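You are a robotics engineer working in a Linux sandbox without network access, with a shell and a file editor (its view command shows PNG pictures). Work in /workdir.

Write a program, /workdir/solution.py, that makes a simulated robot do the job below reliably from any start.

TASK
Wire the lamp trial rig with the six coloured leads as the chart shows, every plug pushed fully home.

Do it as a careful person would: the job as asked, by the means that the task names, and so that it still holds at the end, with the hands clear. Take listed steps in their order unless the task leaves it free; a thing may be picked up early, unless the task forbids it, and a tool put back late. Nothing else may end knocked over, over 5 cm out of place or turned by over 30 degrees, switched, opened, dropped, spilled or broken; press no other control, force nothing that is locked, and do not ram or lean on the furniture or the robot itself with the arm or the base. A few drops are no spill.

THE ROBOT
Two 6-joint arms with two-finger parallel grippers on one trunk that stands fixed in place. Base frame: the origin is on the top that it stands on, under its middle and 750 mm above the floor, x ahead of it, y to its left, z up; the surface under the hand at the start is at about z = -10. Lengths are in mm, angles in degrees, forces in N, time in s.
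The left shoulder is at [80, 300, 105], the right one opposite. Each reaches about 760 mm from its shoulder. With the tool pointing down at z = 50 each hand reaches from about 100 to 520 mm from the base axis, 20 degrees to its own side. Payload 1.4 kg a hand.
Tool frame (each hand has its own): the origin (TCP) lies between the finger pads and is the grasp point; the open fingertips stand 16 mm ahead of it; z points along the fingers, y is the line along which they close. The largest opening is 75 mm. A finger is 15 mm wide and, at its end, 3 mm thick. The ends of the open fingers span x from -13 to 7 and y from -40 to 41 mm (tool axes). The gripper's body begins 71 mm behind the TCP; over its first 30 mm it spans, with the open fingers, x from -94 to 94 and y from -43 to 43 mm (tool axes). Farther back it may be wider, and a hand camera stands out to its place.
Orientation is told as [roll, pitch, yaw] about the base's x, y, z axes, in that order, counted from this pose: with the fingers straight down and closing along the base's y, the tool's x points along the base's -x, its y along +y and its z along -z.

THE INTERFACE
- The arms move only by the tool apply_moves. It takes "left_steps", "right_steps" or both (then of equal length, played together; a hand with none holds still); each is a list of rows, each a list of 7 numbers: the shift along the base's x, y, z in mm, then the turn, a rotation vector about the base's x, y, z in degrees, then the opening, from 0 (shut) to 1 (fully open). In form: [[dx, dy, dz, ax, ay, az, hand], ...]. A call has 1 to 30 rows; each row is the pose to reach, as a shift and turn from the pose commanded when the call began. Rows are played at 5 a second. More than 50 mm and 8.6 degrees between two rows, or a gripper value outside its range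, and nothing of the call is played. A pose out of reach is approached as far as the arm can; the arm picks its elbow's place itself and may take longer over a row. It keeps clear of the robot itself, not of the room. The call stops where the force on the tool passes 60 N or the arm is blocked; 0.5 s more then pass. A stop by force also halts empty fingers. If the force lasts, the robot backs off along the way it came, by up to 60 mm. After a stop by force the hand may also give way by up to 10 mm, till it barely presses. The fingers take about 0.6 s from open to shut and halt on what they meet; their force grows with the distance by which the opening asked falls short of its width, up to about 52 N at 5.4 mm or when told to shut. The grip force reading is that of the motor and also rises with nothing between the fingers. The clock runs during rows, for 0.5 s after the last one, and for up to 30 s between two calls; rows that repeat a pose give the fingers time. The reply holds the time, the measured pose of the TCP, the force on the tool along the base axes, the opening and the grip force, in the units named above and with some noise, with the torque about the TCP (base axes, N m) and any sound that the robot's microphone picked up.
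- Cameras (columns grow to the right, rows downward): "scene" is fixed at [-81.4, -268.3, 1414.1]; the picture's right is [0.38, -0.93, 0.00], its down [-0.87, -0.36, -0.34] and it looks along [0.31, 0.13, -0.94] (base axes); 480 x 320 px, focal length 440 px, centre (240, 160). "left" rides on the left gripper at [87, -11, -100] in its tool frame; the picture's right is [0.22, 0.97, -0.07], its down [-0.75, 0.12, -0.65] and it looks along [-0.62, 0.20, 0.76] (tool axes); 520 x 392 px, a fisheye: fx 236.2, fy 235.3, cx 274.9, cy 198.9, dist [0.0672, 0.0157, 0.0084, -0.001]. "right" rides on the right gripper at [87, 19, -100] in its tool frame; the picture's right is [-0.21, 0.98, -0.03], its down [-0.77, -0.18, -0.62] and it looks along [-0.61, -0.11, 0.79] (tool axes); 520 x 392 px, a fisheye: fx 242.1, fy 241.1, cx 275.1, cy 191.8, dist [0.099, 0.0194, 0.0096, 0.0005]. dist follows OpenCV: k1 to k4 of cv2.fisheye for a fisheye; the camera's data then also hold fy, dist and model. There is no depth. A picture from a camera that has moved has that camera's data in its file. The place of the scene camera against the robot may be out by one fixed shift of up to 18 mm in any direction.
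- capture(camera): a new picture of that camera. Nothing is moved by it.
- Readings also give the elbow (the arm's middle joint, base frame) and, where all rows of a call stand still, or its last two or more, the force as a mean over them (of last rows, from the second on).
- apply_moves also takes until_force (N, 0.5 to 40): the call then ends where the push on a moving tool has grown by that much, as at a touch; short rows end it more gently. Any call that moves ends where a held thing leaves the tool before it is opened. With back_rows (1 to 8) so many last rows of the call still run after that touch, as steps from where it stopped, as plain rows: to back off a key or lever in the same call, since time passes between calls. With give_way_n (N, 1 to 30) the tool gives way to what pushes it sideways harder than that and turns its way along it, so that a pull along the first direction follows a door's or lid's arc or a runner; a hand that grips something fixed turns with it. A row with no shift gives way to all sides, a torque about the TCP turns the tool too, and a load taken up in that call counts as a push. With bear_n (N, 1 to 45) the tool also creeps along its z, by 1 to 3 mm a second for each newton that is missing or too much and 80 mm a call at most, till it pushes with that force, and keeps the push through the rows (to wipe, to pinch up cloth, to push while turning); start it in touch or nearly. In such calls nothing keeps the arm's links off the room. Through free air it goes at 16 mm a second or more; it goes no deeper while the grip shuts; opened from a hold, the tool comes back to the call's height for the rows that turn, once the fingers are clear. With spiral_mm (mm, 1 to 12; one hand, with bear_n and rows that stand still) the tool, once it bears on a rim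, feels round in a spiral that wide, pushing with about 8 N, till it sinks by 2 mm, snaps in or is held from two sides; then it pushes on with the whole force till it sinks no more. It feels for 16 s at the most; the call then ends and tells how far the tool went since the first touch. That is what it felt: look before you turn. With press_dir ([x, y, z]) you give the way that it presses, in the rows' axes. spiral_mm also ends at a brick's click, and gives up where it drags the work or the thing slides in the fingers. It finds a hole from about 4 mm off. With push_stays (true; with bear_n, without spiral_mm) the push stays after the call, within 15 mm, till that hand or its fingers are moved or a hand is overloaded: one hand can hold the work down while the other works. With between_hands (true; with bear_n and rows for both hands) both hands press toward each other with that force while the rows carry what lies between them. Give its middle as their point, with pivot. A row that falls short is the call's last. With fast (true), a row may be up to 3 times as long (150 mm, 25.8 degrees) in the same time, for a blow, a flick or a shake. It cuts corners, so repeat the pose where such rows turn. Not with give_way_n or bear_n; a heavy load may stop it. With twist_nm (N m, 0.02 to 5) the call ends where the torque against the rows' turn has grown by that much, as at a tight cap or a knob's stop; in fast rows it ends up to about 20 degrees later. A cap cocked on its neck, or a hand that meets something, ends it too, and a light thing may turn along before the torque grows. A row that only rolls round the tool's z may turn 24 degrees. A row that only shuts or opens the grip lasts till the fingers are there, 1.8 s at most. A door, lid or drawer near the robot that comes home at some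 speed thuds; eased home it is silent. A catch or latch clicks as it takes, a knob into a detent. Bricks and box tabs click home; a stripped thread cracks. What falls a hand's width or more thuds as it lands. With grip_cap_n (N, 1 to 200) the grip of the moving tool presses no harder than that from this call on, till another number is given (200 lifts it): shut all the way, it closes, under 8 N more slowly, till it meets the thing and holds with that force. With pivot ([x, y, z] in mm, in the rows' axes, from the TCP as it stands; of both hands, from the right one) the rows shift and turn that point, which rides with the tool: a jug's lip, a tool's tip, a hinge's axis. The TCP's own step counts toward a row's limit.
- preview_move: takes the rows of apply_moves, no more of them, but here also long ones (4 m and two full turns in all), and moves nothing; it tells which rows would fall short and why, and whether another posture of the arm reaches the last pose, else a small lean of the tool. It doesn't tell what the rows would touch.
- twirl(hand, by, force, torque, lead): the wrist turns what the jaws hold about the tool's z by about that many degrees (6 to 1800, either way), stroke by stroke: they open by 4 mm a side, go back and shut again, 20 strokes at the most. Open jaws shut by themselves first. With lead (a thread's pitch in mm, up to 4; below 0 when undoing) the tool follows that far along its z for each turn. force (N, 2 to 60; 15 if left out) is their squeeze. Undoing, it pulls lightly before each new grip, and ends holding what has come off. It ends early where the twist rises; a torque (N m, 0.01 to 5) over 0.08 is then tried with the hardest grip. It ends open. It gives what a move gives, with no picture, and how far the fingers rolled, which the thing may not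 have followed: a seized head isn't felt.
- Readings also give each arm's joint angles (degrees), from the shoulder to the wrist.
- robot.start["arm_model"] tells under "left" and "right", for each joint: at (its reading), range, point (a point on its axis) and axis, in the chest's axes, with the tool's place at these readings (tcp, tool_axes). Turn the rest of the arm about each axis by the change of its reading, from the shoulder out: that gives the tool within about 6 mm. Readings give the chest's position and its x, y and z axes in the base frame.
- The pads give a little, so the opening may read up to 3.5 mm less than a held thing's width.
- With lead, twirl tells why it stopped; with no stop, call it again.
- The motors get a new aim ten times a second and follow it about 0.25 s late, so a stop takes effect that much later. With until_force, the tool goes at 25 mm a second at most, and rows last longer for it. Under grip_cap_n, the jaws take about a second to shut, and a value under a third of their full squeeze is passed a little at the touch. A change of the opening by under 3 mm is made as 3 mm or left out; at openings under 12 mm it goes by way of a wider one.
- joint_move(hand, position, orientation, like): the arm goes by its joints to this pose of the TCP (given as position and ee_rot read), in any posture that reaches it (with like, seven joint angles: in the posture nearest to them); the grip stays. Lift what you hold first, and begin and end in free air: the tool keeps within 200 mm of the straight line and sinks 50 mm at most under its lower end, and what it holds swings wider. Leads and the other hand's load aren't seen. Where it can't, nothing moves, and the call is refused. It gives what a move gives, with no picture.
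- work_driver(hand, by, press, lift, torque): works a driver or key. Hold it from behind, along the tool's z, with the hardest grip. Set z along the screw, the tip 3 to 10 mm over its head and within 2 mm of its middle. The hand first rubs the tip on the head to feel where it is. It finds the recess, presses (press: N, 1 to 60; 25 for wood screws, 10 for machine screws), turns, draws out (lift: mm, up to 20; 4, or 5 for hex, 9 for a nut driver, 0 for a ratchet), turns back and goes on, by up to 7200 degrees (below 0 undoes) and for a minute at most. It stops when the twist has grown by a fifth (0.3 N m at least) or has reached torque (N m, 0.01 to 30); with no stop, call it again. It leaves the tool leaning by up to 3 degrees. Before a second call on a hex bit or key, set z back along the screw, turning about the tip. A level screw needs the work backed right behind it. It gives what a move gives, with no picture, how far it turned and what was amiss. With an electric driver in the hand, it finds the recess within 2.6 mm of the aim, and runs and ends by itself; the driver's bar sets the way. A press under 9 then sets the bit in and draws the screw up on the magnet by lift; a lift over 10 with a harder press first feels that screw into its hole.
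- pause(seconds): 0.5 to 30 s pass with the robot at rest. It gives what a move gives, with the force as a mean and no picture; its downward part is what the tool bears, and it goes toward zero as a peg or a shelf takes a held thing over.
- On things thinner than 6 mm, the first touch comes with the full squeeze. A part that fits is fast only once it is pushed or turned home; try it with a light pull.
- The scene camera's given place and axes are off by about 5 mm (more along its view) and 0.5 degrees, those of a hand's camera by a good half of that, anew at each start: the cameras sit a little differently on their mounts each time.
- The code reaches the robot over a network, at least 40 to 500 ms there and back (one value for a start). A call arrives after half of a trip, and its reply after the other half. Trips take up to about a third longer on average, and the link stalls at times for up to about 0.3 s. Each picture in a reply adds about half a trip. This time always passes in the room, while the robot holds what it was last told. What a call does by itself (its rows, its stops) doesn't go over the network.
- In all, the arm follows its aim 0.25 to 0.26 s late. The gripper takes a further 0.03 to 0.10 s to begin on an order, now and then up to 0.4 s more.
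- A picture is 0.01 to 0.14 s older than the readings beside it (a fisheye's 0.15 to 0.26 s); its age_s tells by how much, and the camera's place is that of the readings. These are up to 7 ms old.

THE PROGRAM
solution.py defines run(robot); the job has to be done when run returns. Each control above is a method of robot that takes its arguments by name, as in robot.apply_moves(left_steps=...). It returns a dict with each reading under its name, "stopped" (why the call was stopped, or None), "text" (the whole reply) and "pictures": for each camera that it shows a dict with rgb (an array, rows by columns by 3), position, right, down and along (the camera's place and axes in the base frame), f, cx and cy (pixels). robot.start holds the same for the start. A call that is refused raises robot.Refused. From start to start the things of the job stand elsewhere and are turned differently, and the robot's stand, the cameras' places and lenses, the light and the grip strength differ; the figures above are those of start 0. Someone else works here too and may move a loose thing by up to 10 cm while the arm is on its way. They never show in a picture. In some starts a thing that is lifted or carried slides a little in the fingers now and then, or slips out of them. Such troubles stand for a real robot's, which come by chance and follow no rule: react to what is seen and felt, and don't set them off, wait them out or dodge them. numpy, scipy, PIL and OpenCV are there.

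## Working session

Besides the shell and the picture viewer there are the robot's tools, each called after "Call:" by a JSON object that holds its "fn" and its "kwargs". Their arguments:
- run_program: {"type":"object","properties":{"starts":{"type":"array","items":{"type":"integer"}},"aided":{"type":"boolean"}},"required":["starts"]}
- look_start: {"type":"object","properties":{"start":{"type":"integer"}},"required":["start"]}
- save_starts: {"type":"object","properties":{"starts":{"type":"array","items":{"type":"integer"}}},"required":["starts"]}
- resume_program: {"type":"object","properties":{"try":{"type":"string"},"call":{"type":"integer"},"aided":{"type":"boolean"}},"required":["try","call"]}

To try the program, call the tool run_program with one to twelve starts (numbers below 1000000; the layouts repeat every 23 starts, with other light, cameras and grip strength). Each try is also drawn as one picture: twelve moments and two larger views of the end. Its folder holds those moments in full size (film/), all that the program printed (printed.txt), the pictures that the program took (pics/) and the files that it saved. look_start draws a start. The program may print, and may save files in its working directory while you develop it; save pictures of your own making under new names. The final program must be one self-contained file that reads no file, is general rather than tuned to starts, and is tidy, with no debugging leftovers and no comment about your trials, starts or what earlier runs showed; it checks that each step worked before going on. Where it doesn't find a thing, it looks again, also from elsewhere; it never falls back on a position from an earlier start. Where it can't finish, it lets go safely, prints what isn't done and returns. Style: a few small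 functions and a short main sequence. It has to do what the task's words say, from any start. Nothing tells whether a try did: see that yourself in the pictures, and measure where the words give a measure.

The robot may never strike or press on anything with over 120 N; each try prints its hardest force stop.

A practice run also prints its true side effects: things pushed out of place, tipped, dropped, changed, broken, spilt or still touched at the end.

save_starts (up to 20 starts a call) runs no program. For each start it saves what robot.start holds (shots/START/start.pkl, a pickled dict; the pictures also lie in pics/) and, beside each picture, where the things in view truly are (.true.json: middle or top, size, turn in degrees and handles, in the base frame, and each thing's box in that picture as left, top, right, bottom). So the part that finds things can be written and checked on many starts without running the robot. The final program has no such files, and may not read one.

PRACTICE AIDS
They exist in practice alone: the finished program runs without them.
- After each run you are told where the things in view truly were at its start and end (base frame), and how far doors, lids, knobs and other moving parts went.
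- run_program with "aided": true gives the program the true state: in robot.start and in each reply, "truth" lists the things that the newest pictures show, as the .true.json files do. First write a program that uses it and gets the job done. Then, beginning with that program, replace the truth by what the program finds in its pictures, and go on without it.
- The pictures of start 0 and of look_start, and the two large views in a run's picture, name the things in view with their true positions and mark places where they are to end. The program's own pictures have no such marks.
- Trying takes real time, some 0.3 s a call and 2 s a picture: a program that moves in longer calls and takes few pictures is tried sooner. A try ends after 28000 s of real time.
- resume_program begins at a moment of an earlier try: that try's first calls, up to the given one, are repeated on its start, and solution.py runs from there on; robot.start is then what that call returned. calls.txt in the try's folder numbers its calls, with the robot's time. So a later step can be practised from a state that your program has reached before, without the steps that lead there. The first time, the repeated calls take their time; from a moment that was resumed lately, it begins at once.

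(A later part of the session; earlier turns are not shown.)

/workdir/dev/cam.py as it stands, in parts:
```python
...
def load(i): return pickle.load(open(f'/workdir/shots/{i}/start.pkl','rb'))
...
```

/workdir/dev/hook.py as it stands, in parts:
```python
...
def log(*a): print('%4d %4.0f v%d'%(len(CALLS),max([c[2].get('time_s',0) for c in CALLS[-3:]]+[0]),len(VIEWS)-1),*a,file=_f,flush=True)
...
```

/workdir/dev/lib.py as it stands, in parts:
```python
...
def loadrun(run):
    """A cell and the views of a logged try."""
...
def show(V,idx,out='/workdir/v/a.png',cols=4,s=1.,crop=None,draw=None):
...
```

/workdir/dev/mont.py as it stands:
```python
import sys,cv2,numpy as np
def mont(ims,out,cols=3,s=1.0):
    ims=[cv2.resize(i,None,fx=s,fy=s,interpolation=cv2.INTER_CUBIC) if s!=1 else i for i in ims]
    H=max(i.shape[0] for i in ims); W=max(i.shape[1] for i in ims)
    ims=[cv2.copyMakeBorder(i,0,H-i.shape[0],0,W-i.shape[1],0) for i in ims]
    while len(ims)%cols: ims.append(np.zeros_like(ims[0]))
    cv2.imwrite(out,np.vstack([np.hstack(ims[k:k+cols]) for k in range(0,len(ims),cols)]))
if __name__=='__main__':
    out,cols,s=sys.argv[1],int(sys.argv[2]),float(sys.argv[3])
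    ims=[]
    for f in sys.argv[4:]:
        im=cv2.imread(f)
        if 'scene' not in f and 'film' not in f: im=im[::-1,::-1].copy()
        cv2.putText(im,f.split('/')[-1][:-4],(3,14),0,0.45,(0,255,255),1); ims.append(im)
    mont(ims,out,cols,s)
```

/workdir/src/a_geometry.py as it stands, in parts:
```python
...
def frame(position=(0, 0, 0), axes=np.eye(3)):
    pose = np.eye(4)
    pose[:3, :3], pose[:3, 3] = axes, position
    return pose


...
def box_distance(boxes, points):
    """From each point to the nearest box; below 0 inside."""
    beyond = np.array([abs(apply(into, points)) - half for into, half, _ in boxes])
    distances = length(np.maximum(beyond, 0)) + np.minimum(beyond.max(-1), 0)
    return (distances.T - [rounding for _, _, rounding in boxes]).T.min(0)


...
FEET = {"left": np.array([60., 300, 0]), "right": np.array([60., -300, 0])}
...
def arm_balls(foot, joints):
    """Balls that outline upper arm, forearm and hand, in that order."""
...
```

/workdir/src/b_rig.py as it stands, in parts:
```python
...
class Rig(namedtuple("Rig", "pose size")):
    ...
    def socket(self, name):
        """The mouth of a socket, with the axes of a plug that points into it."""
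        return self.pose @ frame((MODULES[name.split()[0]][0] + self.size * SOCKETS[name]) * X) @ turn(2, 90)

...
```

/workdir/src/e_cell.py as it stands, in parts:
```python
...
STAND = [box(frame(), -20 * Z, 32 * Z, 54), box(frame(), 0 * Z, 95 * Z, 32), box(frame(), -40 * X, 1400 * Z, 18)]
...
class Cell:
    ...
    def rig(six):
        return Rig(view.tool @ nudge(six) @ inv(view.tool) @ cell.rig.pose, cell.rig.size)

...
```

```bash
cd /workdir; cat src/g_task.py
```

```text
# ---------------------------------------------------------------- looking for plugs

def look_at(cell, spot):
    """Looks down on a spot of the bench; tells which points of the map were seen well."""
    postures = [(arm, arm.solve(frame(spot) @ turn(2, yaw) @ turn(1, 180 - tilt) @ frame((-25, 0, -140))))
                for arm in cell.arms for yaw in range(0, 360, 30) for tilt in (-35, -15, 5, 25)]
    for arm, joints in sorted((each for each in postures if each[1] is not None),
                              key=lambda each: length(each[1] - each[0].joints)):
        if cell.clearance(arm, [joints]) > 20 and arm.may_take(joints):
            with suppress(Trouble):
                cell.travel(arm, joints)
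                return cell.note_bench(arm.look())
    return np.zeros(cell.clutter.shape, bool)


def loose_plugs(cell, colour):
    return [plug for plug in cell.plugs if plug.colour == colour]


def forget(cell, plugs):
    cell.plugs = [plug for plug in cell.plugs if all(plug is not other for other in plugs)]


def search(cell, colour):
    """The loose plugs of a lead; looks over the bench till as many are surely known as there should be."""
    count = len(set(CHART[colour]) - cell.filled)
    middle = np.mean([MODULES[name.split()[0]][0] for name in CHART[colour]])
    offsets = grid(np.arange(-440, 441, 40), np.arange(-280, 161, 40), [0]).reshape(-1, 3)
    spots = apply(cell.rig.pose, offsets[length(offsets).argsort()] + (middle, -210, -SOCKET_HEIGHT))
    doubts = [plug.pose[:3, 3] for plug in loose_plugs(cell, colour) if plug.score < SURE]
    spots = np.vstack([*cell.hints.pop(colour, []), *doubts, spots[(box_distance(STAND, spots) > 10) & (spots[:, 0] > -100)]])
    while sum(plug.score > SURE for plug in loose_plugs(cell, colour)) < count and len(spots):
        spots = spots[~on_map(look_at(cell, spots[0]), spots) & (length(spots - spots[0]) > 70)]
    return loose_plugs(cell, colour)[:count]


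# ---------------------------------------------------------------- handling plugs

FEELING = [(0, .2), (0, 2.3), (0, -1.9), (-2.2, .2), (2.2, .2)]  # places to try, left of and over the hole
PUSHES = [(7, 0, 0), (17, 0, 0), (25, -1, 0), (32, -2, 0), (37, -4, 0),  # force in N, the plug's pitch and yaw
          (37, 2, 0), (42, -2, 3), (42, -2, -3), (46, -3, 0)]


def holds_plug(arm):
    return 11.2 < arm.reading("width") < 14.3


def hover(cell, grasp, plug):
    """Looks at the plug from just over the place to grip it, and gives it as seen from there."""
    cell.travel(grasp.arm, grasp.arm.reach(HOVER @ plug.pose @ grasp.grip))
    forget(cell, [plug])
    cell.note_bench(grasp.arm.look())
    for seen in loose_plugs(cell, plug.colour):
        if apart(seen, plug) < 15 and seen.pose[:3, 0] @ plug.pose[:3, 0] > .9:
            return seen
    raise Trouble(f"the {plug.colour} plug is not where it was seen")


def pick_up(arm, pose):
    """Sets the fingers on the bench, shuts them and lifts."""
    arm.slide(frame(10 * Z) @ pose, rest=0)
    arm.slide(ONTO_BENCH @ pose, step=5, rest=2)
    arm.grip(0)
    arm.taken_at = arm.pose()
    arm.slide(HOVER @ pose, rest=0)


def take(cell, grasp, plug):
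    arm, plug = grasp.arm, hover(cell, grasp, plug)
    pick_up(arm, plug.pose @ grasp.grip)
    held = inv(arm.taken_at) @ plug.pose
    arm.tip = frame(held[:3, 3] * (1, 0, 1)) @ turn(1, heading((held[0, 0], -held[2, 0]))) @ TIP
    if not holds_plug(arm):
        raise Trouble(f"the {plug.colour} plug was not gripped")
    return plug


def release(arm, away):
    arm.tip = arm.taken_at = None
    arm.grip(22)
    arm.slide(frame(away) @ arm.pose(), rest=0)
    arm.opening = OPEN


def lay(cell, arm, pose):
    cell.travel(arm, arm.reach(HOVER @ pose), step=20, rest=0)
    arm.slide(pose, rest=1)
    release(arm, HOVER[:3, 3])


def move_plug(cell, grasp, plug, place):
    plug = take(cell, grasp, plug)
    lay(cell, grasp.arm, place @ grasp.grip)
    plug.pose[:] = place


def drag_lead(cell, grasp, pose, place):
    cell.travel(grasp.arm, grasp.arm.reach(HOVER @ pose @ grasp.grip))
    pick_up(grasp.arm, pose @ grasp.grip)
    if grasp.arm.reading("width") < .8:
        raise Trouble("the lead was not gripped")
    lay(cell, grasp.arm, place @ grasp.grip)


def tip_from(mouth, arm):
    return (inv(mouth) @ arm.pose() @ arm.tip)[:3, 3]


def bring_tip(arm, mouth, place, drift, tolerance):
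    """Brings the pin's tip to a place from the mouth; drift, how far it lands from its aim, is renewed."""
    for _ in range(4):
        arm.run_up(mouth @ frame(place - drift) @ inv(arm.tip), 12 * mouth[:3, 0])
        miss = tip_from(mouth, arm) - place
        drift += miss * (place[0] < 0, .8, .8)
        if length(drift) > 20:
            raise Trouble("the plug doesn't follow the hand")
        if length(miss[1:]) < tolerance:
            break


def push_in(cell, arm, mouth):
    """Pushes harder and harder as long as the pin sinks in; tells whether the plug snapped home."""
    arm.heard, lead, depths = "", arm.aim - arm.joints, []
    for force, pitch, yaw in PUSHES:
        plug = mouth @ frame(tip_from(mouth, arm)) @ turn(1, pitch) @ turn(2, yaw)
        with suppress(Trouble):
            arm.push(arm.reach(plug @ inv(arm.tip)) + lead, force * mouth[:3, 0])
        if "snap" in arm.heard:
            cell.snap_force = min(cell.snap_force, force)
            return True
        depths.append(tip_from(mouth, arm)[0])
        if not min(.07 * (force - 7), 1.8) <= depths[-1] - depths[0] < PIN + 3 and force >= cell.snap_force:
            break
    return False


def plug_in(cell, grasp, plug, socket):
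    plug = take(cell, grasp, plug)
    arm, drift, lean = grasp.arm, np.zeros(3), turn(0, grasp.lean)
    as_taken, views = arm.tip, [arm.look()]
    cell.travel(arm, arm.reach(plugging_pose(cell, grasp, socket, STAND_OFF)), step=20, rest=0)
    views.append(arm.look())
    mouth = see_socket(cell, views[-1], socket) @ lean
    for offset in FEELING:
        bring_tip(arm, mouth, (-9, 0, 0), drift, tolerance=5)
        views.append(arm.look())
        arm.tip, mouth = see_held(views[-3:], as_taken), see_socket(cell, views[-1], socket) @ lean
        if not holds_plug(arm) or cell.fits(arm, mouth @ inv(arm.tip), gap=-10, floor=20) is None:
            raise Trouble(f"the plug for {socket} slipped")
        bring_tip(arm, mouth, (2.5, *offset), drift, tolerance=1)
        if push_in(cell, arm, mouth):
            cell.filled.add(socket)
            forget(cell, [plug])
            return release(arm, cell.rig.pose[:3, :3] @ (0, -10, 40))
    raise Trouble(f"the plug didn't go into {socket}")


def let_go(cell, arm):
    """Draws what the hand holds clear of the rig and lays it back where it was taken."""
    if arm.taken_at is not None and arm.reading("width") > .8:
        for back in (25, 50):
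            with suppress(Trouble):
                if arm.tip is not None and tip_from(cell.rig.pose, arm)[1] > -8:
                    arm.slide(frame(-back * cell.rig.pose[:3, 1]) @ arm.pose(), step=8, rest=1)
        with suppress(Trouble):
            lay(cell, arm, arm.taken_at)
    with suppress(Trouble):
        if arm.opening < OPEN:
            release(arm, 30 * Z)


# ---------------------------------------------------------------- the job

def next_steps(cell, colour):
    """What can be done next for a lead, the best first; each is a function and its arguments."""
    plugs = sorted(search(cell, colour), key=lambda plug: apply(inv(cell.rig.pose) @ plug.pose, 100 * X)[0])
    ends = [end for end in zip(plugs[:1] + plugs[-1:], CHART[colour], (1, -1)) if end[1] not in cell.filled]
    anchor = next((cell.rig.socket(name)[:3, 3] for name in CHART[colour] if name in cell.filled), None)
    for plug in plugs:
        if fenced_in(cell, plug.pose[:3, 3]):
            yield from itertools.islice(ways_to_drag(cell, colour, plug, anchor), 1)
    yield from itertools.islice((way for end in ends for way in ways_to_plug(cell, *end)), 2)
    yield from itertools.islice((way for end in ends for way in ways_to_move(cell, *end, anchor)), 1)
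    yield from ways_to_drag(cell, colour, next((plug for plug in plugs if plug.score > SURE), None), anchor)


def step(cell, colour, failures):
    """Does one step for a lead; from the second failure on, it chooses another each time."""
    steps = list(itertools.islice(next_steps(cell, colour), max(failures, 1)))
    if not steps:
        raise Trouble(f"no {colour} plug can be found and reached")
    action, *arguments = steps[-1]
    action(cell, *arguments)


def wire(cell, colour):
    """Works at a lead till both its plugs are home, or too much has failed."""
    failures = 0
    for _ in range(14):
        if cell.filled >= set(CHART[colour]) or failures > 4:
            return
        try:
            step(cell, colour, failures)
            failures = 0
        except Trouble as trouble:
            print(f"{colour} lead: {trouble}")
            failures += 1
            for arm in cell.arms:
                let_go(cell, arm)
        cell.hints[colour] = [plug.pose[:3, 3] for plug in loose_plugs(cell, colour)]
        forget(cell, loose_plugs(cell, colour))
        cell.contrast *= 0


def precedence(cell, colour):
    """First the leads that would fence in no other plug, and of those the one nearest to the rig."""
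    others = [plug for plug in cell.plugs if plug.colour != colour and plug.score > SURE]
    distances = [-(inv(cell.rig.pose) @ plug.pose)[1, 3] for plug in loose_plugs(cell, colour)[:2]]
    return sum(in_bow(cell, colour, plug.pose[:3, 3], spare=25) for plug in others), np.mean(distances or [np.inf])


def wire_all(cell):
    for _ in range(3):
        waiting = list(CHART)
        while waiting:
            waiting.sort(key=lambda colour: precedence(cell, colour))
            wire(cell, waiting.pop(0))
        with suppress(Trouble):
            check_sockets(cell)
        if cell.filled == set(SOCKETS):
            break


def run(robot):
    cell = Cell(robot)
    try:
        calibrate(cell)
        wire_all(cell)
    except Trouble as trouble:
        print(trouble)
    for arm in cell.arms:
        with suppress(Trouble):
            cell.park(arm)
    missing = sorted(set(SOCKETS) - cell.filled)
    print(f"Not done: no plug in {', '.join(missing)}." if missing else "All twelve plugs are home.")
```

```bash
cd /workdir; ls runs | tail -12; grep -E "== step|plan |TROUBLE|hover" runs/024_start1/dev.txt | cut -c1-170 | head -90; cat dev/sm.py; cat dev/ed.py; cat dev/lib.py
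```

```text
019_start7
020_start3
021_start7
022_start7
023_start1
023_start15
023_start22
023_start6
024_start1
024_start12
024_start20
024_start22
  52  111 v23 == step [brown 0]
  55    0 v23 plan plug_in brown(239,123,9|84) 1.00 right(t40,l0) SUPPLY OUT
  58  150 v24 hover  brown(243,123,9|82) 0.94
  75  184 v27 == step [brown 0]
  83    0 v28 plan plug_in brown(228,-108,9|-89) 0.90 left(t36,l0) SURGE IN
  86  198 v29 hover  brown(232,-106,9|-88) 0.94
 103  233 v32 == step [yellow 0]
 112    0 v32 TROUBLE DRIVER 2 is out of reach
 112    0 v32 == step [yellow 1]
 131    0 v34 plan plug_in yellow(281,-638,9|-84) 0.99 right(t36,l0) WARM IN
 133  252 v35 hover  yellow(284,-639,9|-83) 0.96
 150  287 v38 == step [yellow 0]
 162    0 v39 TROUBLE DRIVER 2 is out of reach
 162    0 v39 == step [yellow 1]
 174    0 v40 TROUBLE DRIVER 2 is out of reach
 174    0 v40 == step [yellow 2]
 186    0 v41 TROUBLE DRIVER 2 is out of reach
 186    0 v41 == step [yellow 3]
 198    0 v42 TROUBLE DRIVER 2 is out of reach
 198    0 v42 == step [yellow 4]
 210    0 v43 TROUBLE DRIVER 2 is out of reach
 210    0 v43 == step [white 0]
 221    0 v43 plan plug_in white(194,-590,9|-85) 0.92 right(t36,l0) AMBER IN
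 223  324 v44 hover  white(195,-587,9|-88) 0.92
 245  370 v48 == step [white 0]
 260    0 v50 plan plug_in white(267,-299,9|73) 0.96 right(t40,l40) DRIVER 3
 262  391 v51 hover  white(268,-302,9|73) 0.94
 279  426 v54 == step [purple 0]
 284    0 v54 plan plug_in purple(102,172,9|100) 0.99 right(t36,l0) DUSK OUT
 286  432 v55 TROUBLE the purple plug is not where it was seen
 286  432 v55 == step [purple 1]
 309    0 v60 plan plug_in purple(103,170,9|101) 0.96 right(t36,l0) DUSK OUT
 311  478 v61 TROUBLE the purple plug is not where it was seen
 311  478 v61 == step [purple 2]
 342    0 v68 plan plug_in purple(103,173,9|101) 0.98 right(t40,l0) DUSK OUT
 345  540 v69 TROUBLE the purple plug is not where it was seen
 345  540 v69 == step [purple 3]
 380    0 v74 plan move_plug purple(103,169,9|101) 0.96 left(t20,l0)F (180,163,9|32)
 383  591 v75 TROUBLE the purple plug is not where it was seen
 383  591 v75 == step [purple 4]
 433    0 v83 plan drag_lead (124,104,9|120) left(t-0,l0)F (171,40,9|120)
 443  661 v83 == step [purple 0]
 454    0 v85 plan plug_in purple(150,104,9|100) 0.91 right(t36,l0) DUSK OUT
 457  681 v86 hover  purple(154,111,9|101) 0.95
 472  710 v89 == step [purple 0]
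 498    0 v90 plan move_plug purple(181,-264,9|-73) 0.95 right(t20,l0) (253,-277,9|-46)
 500  724 v91 hover  purple(181,-263,9|-73) 0.97
 508  738 v91 == step [purple 0]
 514    0 v92 plan plug_in purple(241,-279,9|-55) 0.98 right(t36,l0) DRIVER DIM
 516  745 v93 hover  purple(242,-277,9|-57) 0.95
 544  803 v97 TROUBLE the plug doesn't follow the hand
 551  815 v97 == step [purple 1]
 557    0 v98 plan plug_in purple(234,-282,9|-59) 0.98 right(t36,l0) DRIVER DIM
 559  823 v99 hover  purple(235,-280,9|-58) 0.96
 588  884 v104 == step [black 0]
 653    0 v122 plan plug_in black(75,111,9|128) 0.93 right(t36,l0) SURGE OUT
 656  998 v123 hover  black(80,112,9|126) 0.91
 670 1026 v126 == step [black 0]
 739    0 v144 plan drag_lead (92,-174,9|75) right(t-20,l0) (107,-93,9|75)
 742 1146 v144 TROUBLE the right arm stopped: out of reach
 742 1146 v144 == step [black 1]
 807    0 v159 plan drag_lead (114,-108,9|75) left(t-0,l0)F (144,-30,9|75)
 817 1273 v159 == step [black 0]
 836    0 v161 plan move_plug black(74,-101,9|-114) 0.84 left(t20,l0) (198,-44,9|30)
 838 1285 v162 hover  black(75,-102,9|-112) 0.93
 846 1304 v162 == step [black 0]
 867    0 v163 plan move_plug black(175,-79,9|-34) 0.85 left(t0,l0) (218,-98,9|-11)
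 869 1315 v164 TROUBLE the black plug is not where it was seen
 869 1315 v164 == step [black 1]
 889    0 v165 plan move_plug black(151,-92,9|-51) 0.94 left(t0,l0) (202,-91,9|7)
 891 1327 v166 hover  black(151,-92,9|-51) 0.94
 899 1344 v166 == step [black 0]
 905    0 v167 plan plug_in black(201,-99,9|-13) 0.95 right(t36,l0) DRIVER IN
 908 1357 v168 hover  black(197,-97,9|-13) 0.93
 923 1385 v171 == step [red 0]
 928    0 v171 plan plug_in red(103,-614,9|-50) 0.99 right(t36,l0) COOL IN
 930 1391 v172 hover  red(98,-614,9|-49) 0.96
 944 1416 v175 == step [red 0]
 962    0 v177 plan drag_lead (74,690,9|45) left(t0,l0) (170,694,9|45)
 967 1441 v177 TROUBLE the lead was not gripped
 969 1444 v177 == step [red 1]
1013    0 v188 plan drag_lead (94,-440,9|135) right(t20,l0)F (139,-503,9|135)
1022 1534 v188 == step [red 0]
1078    0 v203 plan drag_lead (76,-494,9|120) right(t-0,l0)F (137,-562,9|120)
1088 1658 v203 == step [red 0]
1100    0 v204 plan move_plug red(85,-459,9|77) 0.94 right(t20,l0)F (162,-546,9|-9)
1102 1670 v205 hover  red(85,-459,9|78) 0.99
1110 1687 v205 == step [red 0]
1130    0 v206 plan move_plug red(133,-500,9|46) 0.99 right(t0,l0) (171,-561,9|0)
1133 1704 v207 hover  red(129,-499,9|48) 1.00
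"""One line for each step of a try: sm.py RUN [first call] [last call] [f]"""
import sys,re
a=sys.argv; lo=int(a[2]) if len(a)>2 else 0; hi=int(a[3]) if len(a)>3 else 1e9; F=len(a)>4; o=''
for l in open(f'/workdir/runs/{a[1]}/dev.txt'):
    m=re.match(r'\s*(\d+)\s+(\d+) v(-?\d+) +(.*)',l)
    if not m or not lo<=int(m[1])<=hi: continue
    t=re.sub(' +',' ',m[4]); w=t.split()
    if w[0]=='==': o+='\n%s v%s %s'%(m[1],m[3],w[2][1:4])
    elif w[0]=='plan': o+=' '+re.sub(r'^plug_in [a-z]+|_plug [a-z]+|_lead |,-?\d+(?=\|)|,l0|eft|ight','',t[5:])
    elif w[0]=='refusal': o+='~'
    elif w[0].startswith('held') and not F: o+='' if max(map(abs,eval(t[4:])))<3 else ' '+t
    elif w[0]=='look_at': o+='.'
    elif w[0]=='hover': o+=' h%s:%s'%(m[3],w[-1][-3:] if w[1]!='None' else 'no')
    elif w[0]=='take': o+=' w'+w[1]
    elif w[0]=='F': o+=' '+t[2:].replace(' tip ','').replace('1.5[','t[') if F else {'0':'','1.5':'t'}.get(w[1],'p')
    elif w[0]=='push_in': o+=' IN' if w[-1]=='True' else '|'
    elif w[0]=='EXTRA': o+='' if 'snap' in t or 'stopped' in t else ' '+t[6:50]
    elif w[0]=='TROUBLE': o+=' !'+re.sub(r'the |stopped in | \(.*\)|; the comm.*','',t[8:])
    elif w[0]!='let_go': o+=' '+t.replace(' None','')
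o=re.sub('~{3,}','~~~',o).replace('pp','p')
print(re.sub(r'\.{4,}',lambda m:'.x%d'%len(m[0]),o))
import re,glob
def sub(f,a,b,all=False):
    f=glob.glob(f'/workdir/src/{f}*.py')[0] if '/' not in f else f
    s=open(f).read(); assert a in s,(f,a); assert all or s.count(a)==1,(f,a,'many'); open(f,'w').write(s.replace(a,b))
def redef(f,name,text):
    """Replaces a function or method."""
    f=glob.glob(f'/workdir/src/{f}*.py')[0]; L=open(f).read().split('\n')
    i=[k for k,l in enumerate(L) if re.match(r'\s*def %s\('%name,l)]; assert len(i)==1,(name,i); i=i[0]; ind=len(L[i])-len(L[i].lstrip()); j=i+1
    while j<len(L) and (not L[j].strip() or len(L[j])-len(L[j].lstrip())>ind): j+=1
    while not L[j-1].strip(): j-=1
    new=text.strip('\n').split('\n') if text.strip() else []
    if not new:
        while j<len(L)-1 and not L[j].strip(): j+=1
    open(f,'w').write('\n'.join(L[:i]+new+L[j:]))
import os; os.environ['OPENBLAS_NUM_THREADS']='1'
import sys,glob,pickle,json,time; sys.path.insert(0,'/workdir/dev')
for _f in sorted(glob.glob('/workdir/src/*.py')): exec(compile(open(_f).read(),_f,'exec'))
from mont import mont
from cam import load,truth
np.set_printoptions(precision=2,suppress=True,linewidth=170)
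def calviews(f):
    x,D=pickle.load(open(f,'rb')); S=[]
    for d in D: v=View.__new__(View); v.__dict__.update(d); S.append(v)
    return x,S
def loadrun(run):
    """A cell and the views of a logged try."""
    D=pickle.load(open(f'/workdir/runs/{run}/log.pkl','rb')); g=globals(); old=g['spot_rig']; g['spot_rig']=lambda v:rig_at(*D['numbers'])
    c=Cell(type('R',(),dict(start=D['start'] if 'scene' in D['start'].get('pictures',{}) else load(int(run.split('start')[1]))))); g['spot_rig']=old; c.margin=15
    for a,e in zip(c.arms,D['errors']): a.errors=e
    V=[]
    for d in D['views']: v=View.__new__(View); v.__dict__.update(d); v.arm=c.arms[d['arm']=='right']; V.append(v)
    F=[f for f in sorted(glob.glob(f'/workdir/runs/{run}/pics/*.png'),key=lambda f:int(os.path.basename(f).split('_')[0])) if 'scene' not in f][-len(V):]
    for v,f in zip(V,F):
        v.file=f; assert v.arm.name in os.path.basename(f)
        if v.rgb is None: v.rgb=cv2.imread(f)[...,::-1].copy()
    c.D=D
    return c,V,D['calls']
def show(V,idx,out='/workdir/v/a.png',cols=4,s=1.,crop=None,draw=None):
    ims=[]
    for i in idx:
        im=(255*(V[i].rgb[...,::-1]/255.)**.75).astype(np.uint8); im=cv2.resize(im,None,fx=s,fy=s,interpolation=cv2.INTER_CUBIC)
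        if draw:
            for p,col in draw(V[i]):
                for q in V[i].pixels(p).reshape(-1,2): cv2.circle(im,tuple(((q+.5)*s).astype(int)),1,col,-1)
        if crop:
            x,y=(V[i].pixels(apply(V[i].tool,(0,0,15)))*s).astype(int); w,h=int(crop[0]*s/2),int(crop[1]*s/2); im=im[y-h:y+h,x-w:x+w]
        im=im[::-1,::-1].copy(); cv2.putText(im,str(i),(3,14),0,.5,(0,255,255),1); ims.append(im)
    mont(ims,out,cols)
```

```bash
cd /workdir; python3 dev/sm.py 024_start1 1080 1500 | cut -c1-150; python3 - <<'E'
import sys; sys.path.insert(0,'dev')
from lib import *
c,V,C=loadrun('024_start1')
show(V,[204,206,208,210,212,214],cols=3,s=1)
print(c.rig.socket('DRIVER 1')[:3,3],c.rig.socket('COOL IN')[:3,3])
E
```

```text
 lay
1088 v203 red.. move(85,-459|77) 0.94 r(t20)F (162,-546|-9) h205:.99 w12.2 lay
1110 v205 red. move(133,-500|46) 0.99 r(t0) (171,-561|0) h207:.00 w12.1 lay
1141 v207 red.~~ move(142,-520|41) 0.99 r(t0) (160,-576|-11) h209:.00 w12.1 lay
1171 v209 red.~~ move(132,-534|47) 0.99 r(t0) (175,-580|5) h211:.00 w12.1 lay
1199 v211 red. move(149,-541|40) 0.99 r(t0) (179,-587|5) h213:.00 w12.1 lay
1229 v213 red. move(153,-547|40) 1.00 r(t0) (173,-599|-6) h215:.00 w12.1 lay
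1259 v215 red. move(146,-550|42) 0.99 r(t0) (176,-605|1) h217:.00 w12.1 lay
1288 v217 red.~~ move(144,-558|45) 0.98 r(t0) (173,-590|4) h219:.00 w12.1 lay
1316 v219 red. move(150,-554|37) 1.00 r(t0) (166,-598|2) h221:.00 w12.1 lay
1346 v221 red.~~ move(135,-557|51) 0.98 r(t0) (188,-568|11) h223:.00 w12.1 lay check_sockets
1384 v227 yel~~~ move(185,-300|102) 0.95 r(t0) (193,-530|-101) h228:.00 {'right hand out of reach, aproached as far !right arm stoped: out of reach
1415 v228 yel...~~~ !DRIVER 2 is out of reach
1426 v229 yel...~~~ !DRIVER 2 is out of reach
1436 v230 yel...~~~ !DRIVER 2 is out of reach
1446 v231 yel...~~~ !DRIVER 2 is out of reach
1456 v232 red~~~ (174,-546|23) 0.93 r(t36,l-20) DRIVER 1 h233:.97 w12.0tttppp IN check_sockets
1492 v240 yel.x7
[ 331.65 -257.41   44.17] [ 341.93 -539.42   44.17]
```

View /workdir/v/a.png

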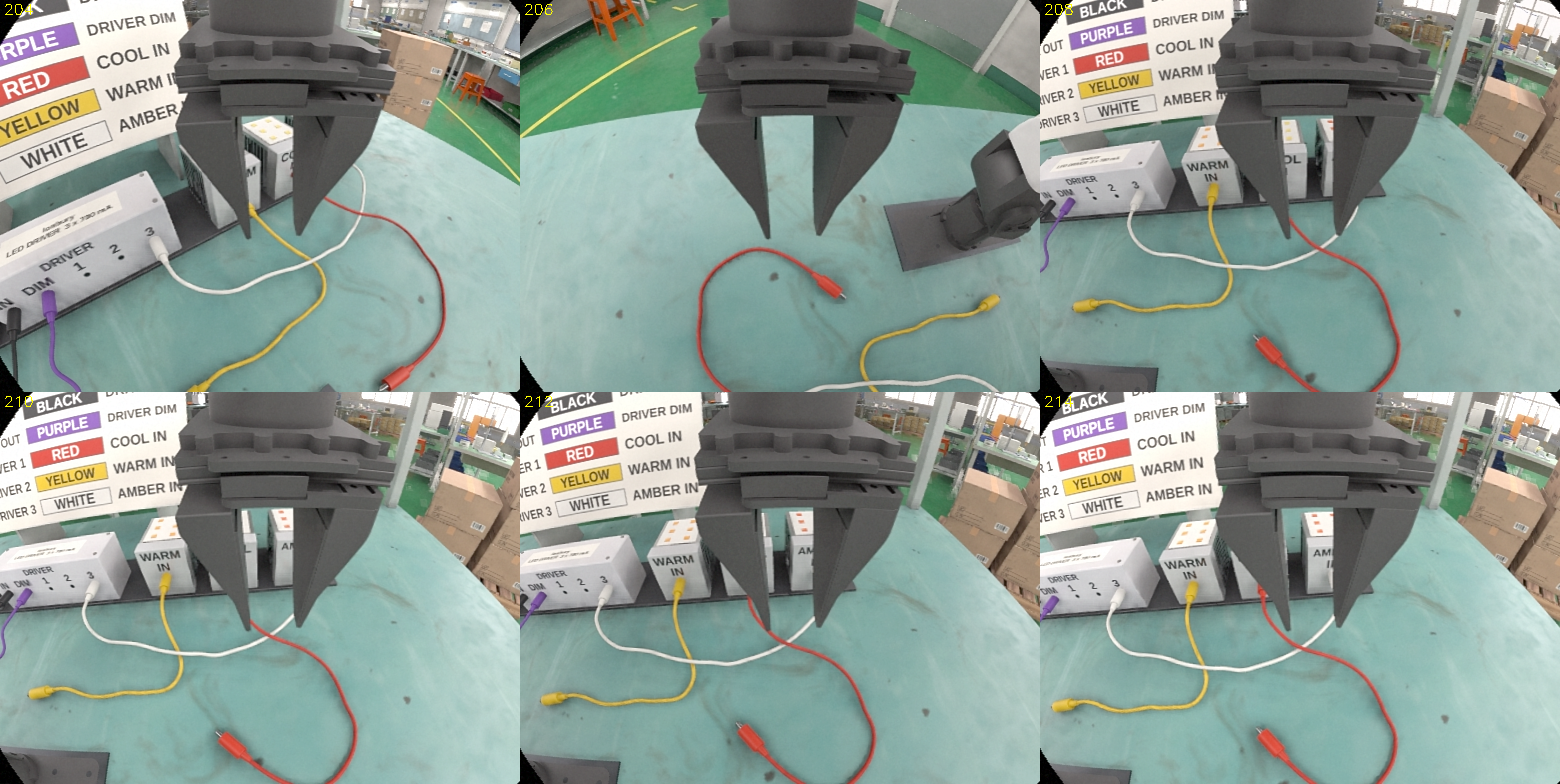

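```bash
cd /workdir; grep -h -E "out of reach, appro|would meet" runs/02[34]*/dev.txt | cut -c1-520 | head -12; python3 - <<'E'
import sys; sys.path.insert(0,'dev')
from lib import *
D=pickle.load(open('runs/024_start1/log.pkl','rb')); C=D['calls']
for i,(n,k,r) in enumerate(C):
    if n=='apply_moves' and 'out of reach' in r['text']:
        j=max(a for a in range(i) if C[a][0]=='apply_moves')
        print(i,C[j][2]['right_joint angles'],r['right_joint angles'],r['right_position'],len(k['right_steps']))
E
```

```text
 193  348 v42 EXTRA {'right hand out of reach, approached as far as the arm can': "row 1 (row 1: the arm would meet the robot's body; short by 8.0 mm and 0.0 degrees)"} None
 742 1146 v144 EXTRA {'right hand out of reach, approached as far as the arm can': "row 1 (row 1: the arm would meet the robot's body; short by 8.0 mm and 1.0 degrees)"} None
1030 1547 v190 EXTRA {'right hand out of reach, approached as far as the arm can': "row 8 (row 8: the arm would meet the robot's body; short by 4.0 mm and 3.0 degrees)"} None
1415 1982 v228 EXTRA {'right hand out of reach, approached as far as the arm can': "row 2 (row 2: the arm would meet the robot's body; short by 10.0 mm and 1.0 degrees)"} None
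 452  766 v108 EXTRA {'left hand out of reach, approached as far as the arm can': 'row 9 (row 9: joint 4 at its end (1 is at the shoulder); short by 7.0 mm and 3.0 degrees)'} None
741 [72.9, -0.8, 0.0, 124.1, 81.3, 89.4, 5.6] [72.7, -0.1, 0.0, 124.9, 80.6, 89.4, 5.6] [87.7, -191.0, 80.3] 4
1029 [-88.2, -19.7, 0.0, 115.6, 84.6, 88.4, -19.9] [-59.3, -38.8, 0.0, 127.4, 86.3, 80.4, -32.0] [105.9, -368.4, 132.4] 19
1414 [17.8, -33.7, 0.0, 140.3, 78.7, 89.5, -77.3] [18.3, -33.5, 0.0, 143.5, 75.4, 89.7, -75.5] [159.8, -311.0, 59.4] 4
```

```bash
cd /workdir; cat > dev/t_self.py <<'E'
import sys; sys.path.insert(0,'dev')
from lib import *
import re
rows=[]
for run in sys.argv[1:]:
    D=pickle.load(open(f'runs/{run}/log.pkl','rb')); C=D['calls']
    for e in D['events']:
        if e[0]=='may_take':
            name,aim,j=e[3]; b=arm_balls(frame(FEET[name]),j); t=C[e[1]-1][2]['text']
            G=cdist(b[12:,:3],b[:6,:3])-b[12:,3:]-b[:6,3]; i,k=np.unravel_index(G.argmin(),G.shape)
            st=(box_distance(STAND,b[3:,:3])-b[3:,3])
            ft=(box_distance(STAND[-2:],b[12:,:3])-b[12:,3])
            rows.append((G.min(),i,k,ft.min(),ft.argmin(),st.min(),e[4],'another' in t,run,e[1],j))
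rows.sort(key=lambda r:min(r[0],r[3])); seen=set()
for r in rows:
    key=tuple(np.round(r[-1]))
    if key in seen: continue
    seen.add(key)
    if min(r[0],r[3])<32 or not r[6]: print('%.0f h%d u%d foot %.0f h%d stand %.0f'%r[:6],'ok ' if r[6] else 'NO ','A'*r[7],r[8][4:],r[9],r[10].round().astype(int))
E
python3 dev/t_self.py 024_start1 024_start22 024_start12 024_start20| head -90
```

```text
-11 h3 u0 foot 12 h3 stand 12 NO   start1 805 [ 71 -21 148  37   1   4]
-8 h3 u1 foot 54 h3 stand 2 ok   start1 738 [ 72   6 134  65   0   5]
-6 h3 u0 foot 18 h3 stand 18 NO   start1 104 [ -4 -35 151  34   2   3]
-5 h2 u0 foot 17 h2 stand 17 NO   start1 1076 [-89 -20 148  39   8 -20]
-4 h3 u0 foot 18 h3 stand 18 NO   start1 106 [ 17 -32 151  33 -26   9]
-4 h3 u0 foot 13 h3 stand 13 NO   start1 105 [ -4 -40 154  31   2   3]
-3 h3 u0 foot 20 h3 stand 20 NO   start1 107 [-24 -29 150  35  29  -3]
-2 h2 u0 foot 23 h2 stand 23 NO   start1 211 [-18 -33 150  34  10  -9]
-2 h3 u0 foot 14 h3 stand 14 NO   start1 108 [ 17 -36 155  30 -27   8]
-1 h3 u0 foot 15 h3 stand 15 NO   start1 109 [-25 -33 153  32  30  -2]
-1 h2 u0 foot 18 h2 stand 18 NO   start1 212 [-19 -37 153  31  12  -9]
-1 h3 u0 foot 23 h3 stand 23 ok   start1 924 [ 11 -35 151  34  -6  15]
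-0 h3 u0 foot 20 h3 stand 20 NO  A start1 1460 [-10 -34 153  31  22   9]
0 h2 u0 foot 19 h3 stand 19 NO   start1 112 [-39 -18 150  34  52  -9]
1 h2 u0 foot 24 h3 stand 24 NO   start1 110 [-37 -14 146  39  50 -11]
1 h2 u0 foot 24 h2 stand 24 NO   start1 216 [-37 -25 149  35  36 -14]
1 h2 u0 foot 19 h2 stand 19 NO   start1 213 [  3 -35 153  30 -18  -4]
1 h3 u0 foot 19 h3 stand 19 ok   start1 925 [ 11 -39 154  31  -8  15]
2 h2 u0 foot 31 h2 stand 31 NO   start1 214 [-35 -22 145  38  34 -15]
3 h3 u0 foot 18 h3 stand 18 NO  A start1 1462 [-10 -39 156  28  22  11]
3 h3 u0 foot 16 h3 stand 16 NO  A start1 111 [ 33 -23 154  30 -50  13]
4 h3 u0 foot 28 h3 stand 28 ok   start1 1459 [ 29 -25 147  37 -32  21]
4 h3 u0 foot 23 h3 stand 23 NO  A start1 1461 [ 30 -29 151  33 -34  20]
5 h2 u1 foot 62 h2 stand 2 ok   start1 1012 [-66   8 132  64  -7 -12]
5 h2 u0 foot 16 h2 stand 16 NO   start1 215 [  2 -40 157  27 -17  -5]
7 h2 u0 foot 33 h2 stand 33 ok   start1 218 [-47  -8 142  43  54 -22]
7 h3 u0 foot 48 h3 stand 37 ok   start12 365 [-50   5 135  58   4  11]
7 h3 u0 foot 29 h3 stand 29 ok   start1 829 [ 84 -20 148  38  -7  25]
23 h2 u0 foot 7 h2 stand 6 NO   start1 1408 [-49 -38 162  34  30 -37]
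8 h31 u0 foot 40 h18 stand 38 ok   start1 1394 [ -10  -26  151   67   19 -105]
10 h2 u2 foot 71 h6 stand 71 ok   start1 980 [-14 -45 128  83  16 -33]
11 h32 u0 foot 37 h18 stand 37 ok   start1 1392 [ 17 -30 154  61   0 -77]
13 h43 u0 foot 44 h43 stand 43 ok   start1 480 [ 20 -29 152  64 -20 101]
14 h3 u1 foot 57 h3 stand 22 ok  A start1 413 [-78   6 131  59   1   5]
14 h3 u0 foot 17 h2 stand 17 NO  A start1 217 [ 21 -32 160  22 -44  -3]
14 h29 u0 foot 35 h18 stand 35 ok   start1 481 [  6 -28 152  65  20 -93]
15 h3 u1 foot 59 h3 stand 23 ok   start1 370 [-77   7 131  59   1   5]
16 h46 u0 foot 39 h17 stand 39 ok   start1 1395 [  4 -32 153  61 -20  89]
17 h3 u1 foot 85 h3 stand 64 ok   start1 596 [ 96 -36 126  70  -4  14]
18 h30 u0 foot 37 h18 stand 36 ok   start1 1396 [ 39 -17 153  59 -17 -53]
18 h30 u0 foot 35 h18 stand 35 NO  A start1 479 [ 32 -27 152  60   0 -66]
18 h2 u0 foot 55 h2 stand 51 ok   start1 1075 [-83  -1 134  52  -1 -15]
19 h3 u2 foot 105 h5 stand 105 ok   start1 187 [ -6 -22 117  85   0   2]
19 h3 u2 foot 105 h5 stand 105 ok   start1 175 [ -6 -21 117  85   0   2]
19 h3 u0 foot 57 h3 stand 52 ok   start1 804 [ 71   0 132  52   0   4]
20 h3 u2 foot 108 h5 stand 65 ok   start1 602 [114 -22 116  85   0   2]
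20 h3 u1 foot 86 h3 stand 86 ok   start1 1511 [-13 -37 126  72  -8  24]
22 h2 u0 foot 45 h2 stand 45 ok  A start1 428 [-75 -20 146  30   4 -12]
22 h46 u0 foot 45 h17 stand 43 ok   start1 478 [ -6 -26 152  59   0  75]
23 h3 u1 foot 80 h3 stand 38 ok   start12 366 [-52  21 125  67   6   8]
24 h3 u0 foot 23 h3 stand 18 NO   start1 494 [ 35 -31 159  23 -10  21]
23 h3 u0 foot 47 h3 stand 47 ok   start1 476 [ 26 -30 148  33 -15  27]
24 h3 u2 foot 109 h5 stand 109 ok   start1 671 [ 65 -21 116  85   0  13]
24 h3 u2 foot 108 h5 stand 108 ok   start1 589 [ 66 -21 116  85   0  14]
24 h3 u1 foot 90 h3 stand 51 ok   start1 605 [113 -32 124  67   2   1]
24 h2 u2 foot 115 h6 stand 115 ok   start1 151 [-17 -19 115  84   1  -8]
24 h3 u0 foot 44 h3 stand 44 ok   start1 477 [ 27 -33 151  30 -17  28]
24 h3 u2 foot 114 h5 stand 114 ok   start1 1031 [  2 -19 115  84   0  10]
24 h3 u2 foot 99 h5 stand 99 ok   start20 211 [ 48 -28 119  83  -3  22]
25 h2 u2 foot 100 h6 stand 100 ok   start20 182 [ 64 -28 119  83   1 -21]
25 h2 u2 foot 118 h6 stand 118 ok   start1 614 [-12 -18 115  84   1  -4]
25 h3 u1 foot 71 h3 stand 31 ok   start22 332 [ 65  11 128  60   1   0]
26 h3 u2 foot 70 h5 stand 70 ok   start1 1035 [-114  -46  128   83  -16   41]
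26 h45 u0 foot 43 h17 stand 43 ok   start1 1393 [-21 -24 151  58   0  65]
27 h3 u1 foot 83 h3 stand 20 ok   start1 1094 [-92  12 127  65   4  19]
27 h3 u1 foot 86 h3 stand 86 ok   start22 168 [-11 -37 126  66  -8  22]
27 h2 u1 foot 88 h2 stand 88 ok   start20 251 [ 13 -34 125  64   4 -11]
27 h3 u1 foot 92 h3 stand 92 ok   start1 593 [ 64 -31 124  67  -2  12]
28 h1 u0 foot 31 h3 stand 6 NO   start1 491 [ 39 -41 162  38 -32  54]
28 h3 u2 foot 125 h5 stand 120 ok   start1 1493 [-65 -17 113  83   0   3]
29 h2 u2 foot 126 h2 stand 111 ok   start1 447 [-71 -22 115  79   0  -8]
29 h3 u2 foot 116 h5 stand 116 ok   start1 113 [-23 -18 115  84  -1  15]
29 h2 u2 foot 104 h6 stand 104 ok   start12 240 [ 36 -28 120  82   2 -25]
30 h3 u1 foot 91 h3 stand 91 ok   start1 1514 [ 26 -37 126  73 -11  32]
30 h3 u0 foot 66 h3 stand 38 ok   start1 828 [ 79  -1 133  52   0  21]
30 h29 u0 foot 39 h18 stand 34 NO  A start1 483 [ 51 -12 150  59 -16 -46]
30 h2 u1 foot 44 h18 stand 19 NO  A start1 485 [ 61   5 146  61 -23 -33]
31 h3 u2 foot 118 h5 stand 118 ok   start1 330 [-21 -18 114  84  -1  17]
32 h30 u0 foot 38 h18 stand 25 ok   start1 1398 [ 51   0 150  59 -25 -38]
32 h2 u1 foot 91 h2 stand 91 ok   start20 185 [ 67 -34 124  65   7 -16]
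33 h4 u0 foot 32 h3 stand 16 NO   start1 490 [ 35 -38 160  39 -27  50]
50 h18 u0 foot 86 h10 stand 86 NO  A start1 749 [-134   -9  129   83  -22  -36]
230 h1 u5 foot 56 h20 stand 10 NO   start1 734 [-85  29  96  21 -20  29]
230 h1 u5 foot 59 h20 stand 10 NO   start1 798 [-85  28  97  20 -19  28]
233 h1 u5 foot 65 h24 stand 10 NO   start1 737 [-86  27  99  16 -13  18]
171 h1 u5 foot 184 h6 stand 40 NO  A start1 992 [-126   49   49   81   35   86]
204 h1 u3 foot 176 h31 stand -1 NO   start20 288 [-90  20 113  40  19 101]
```

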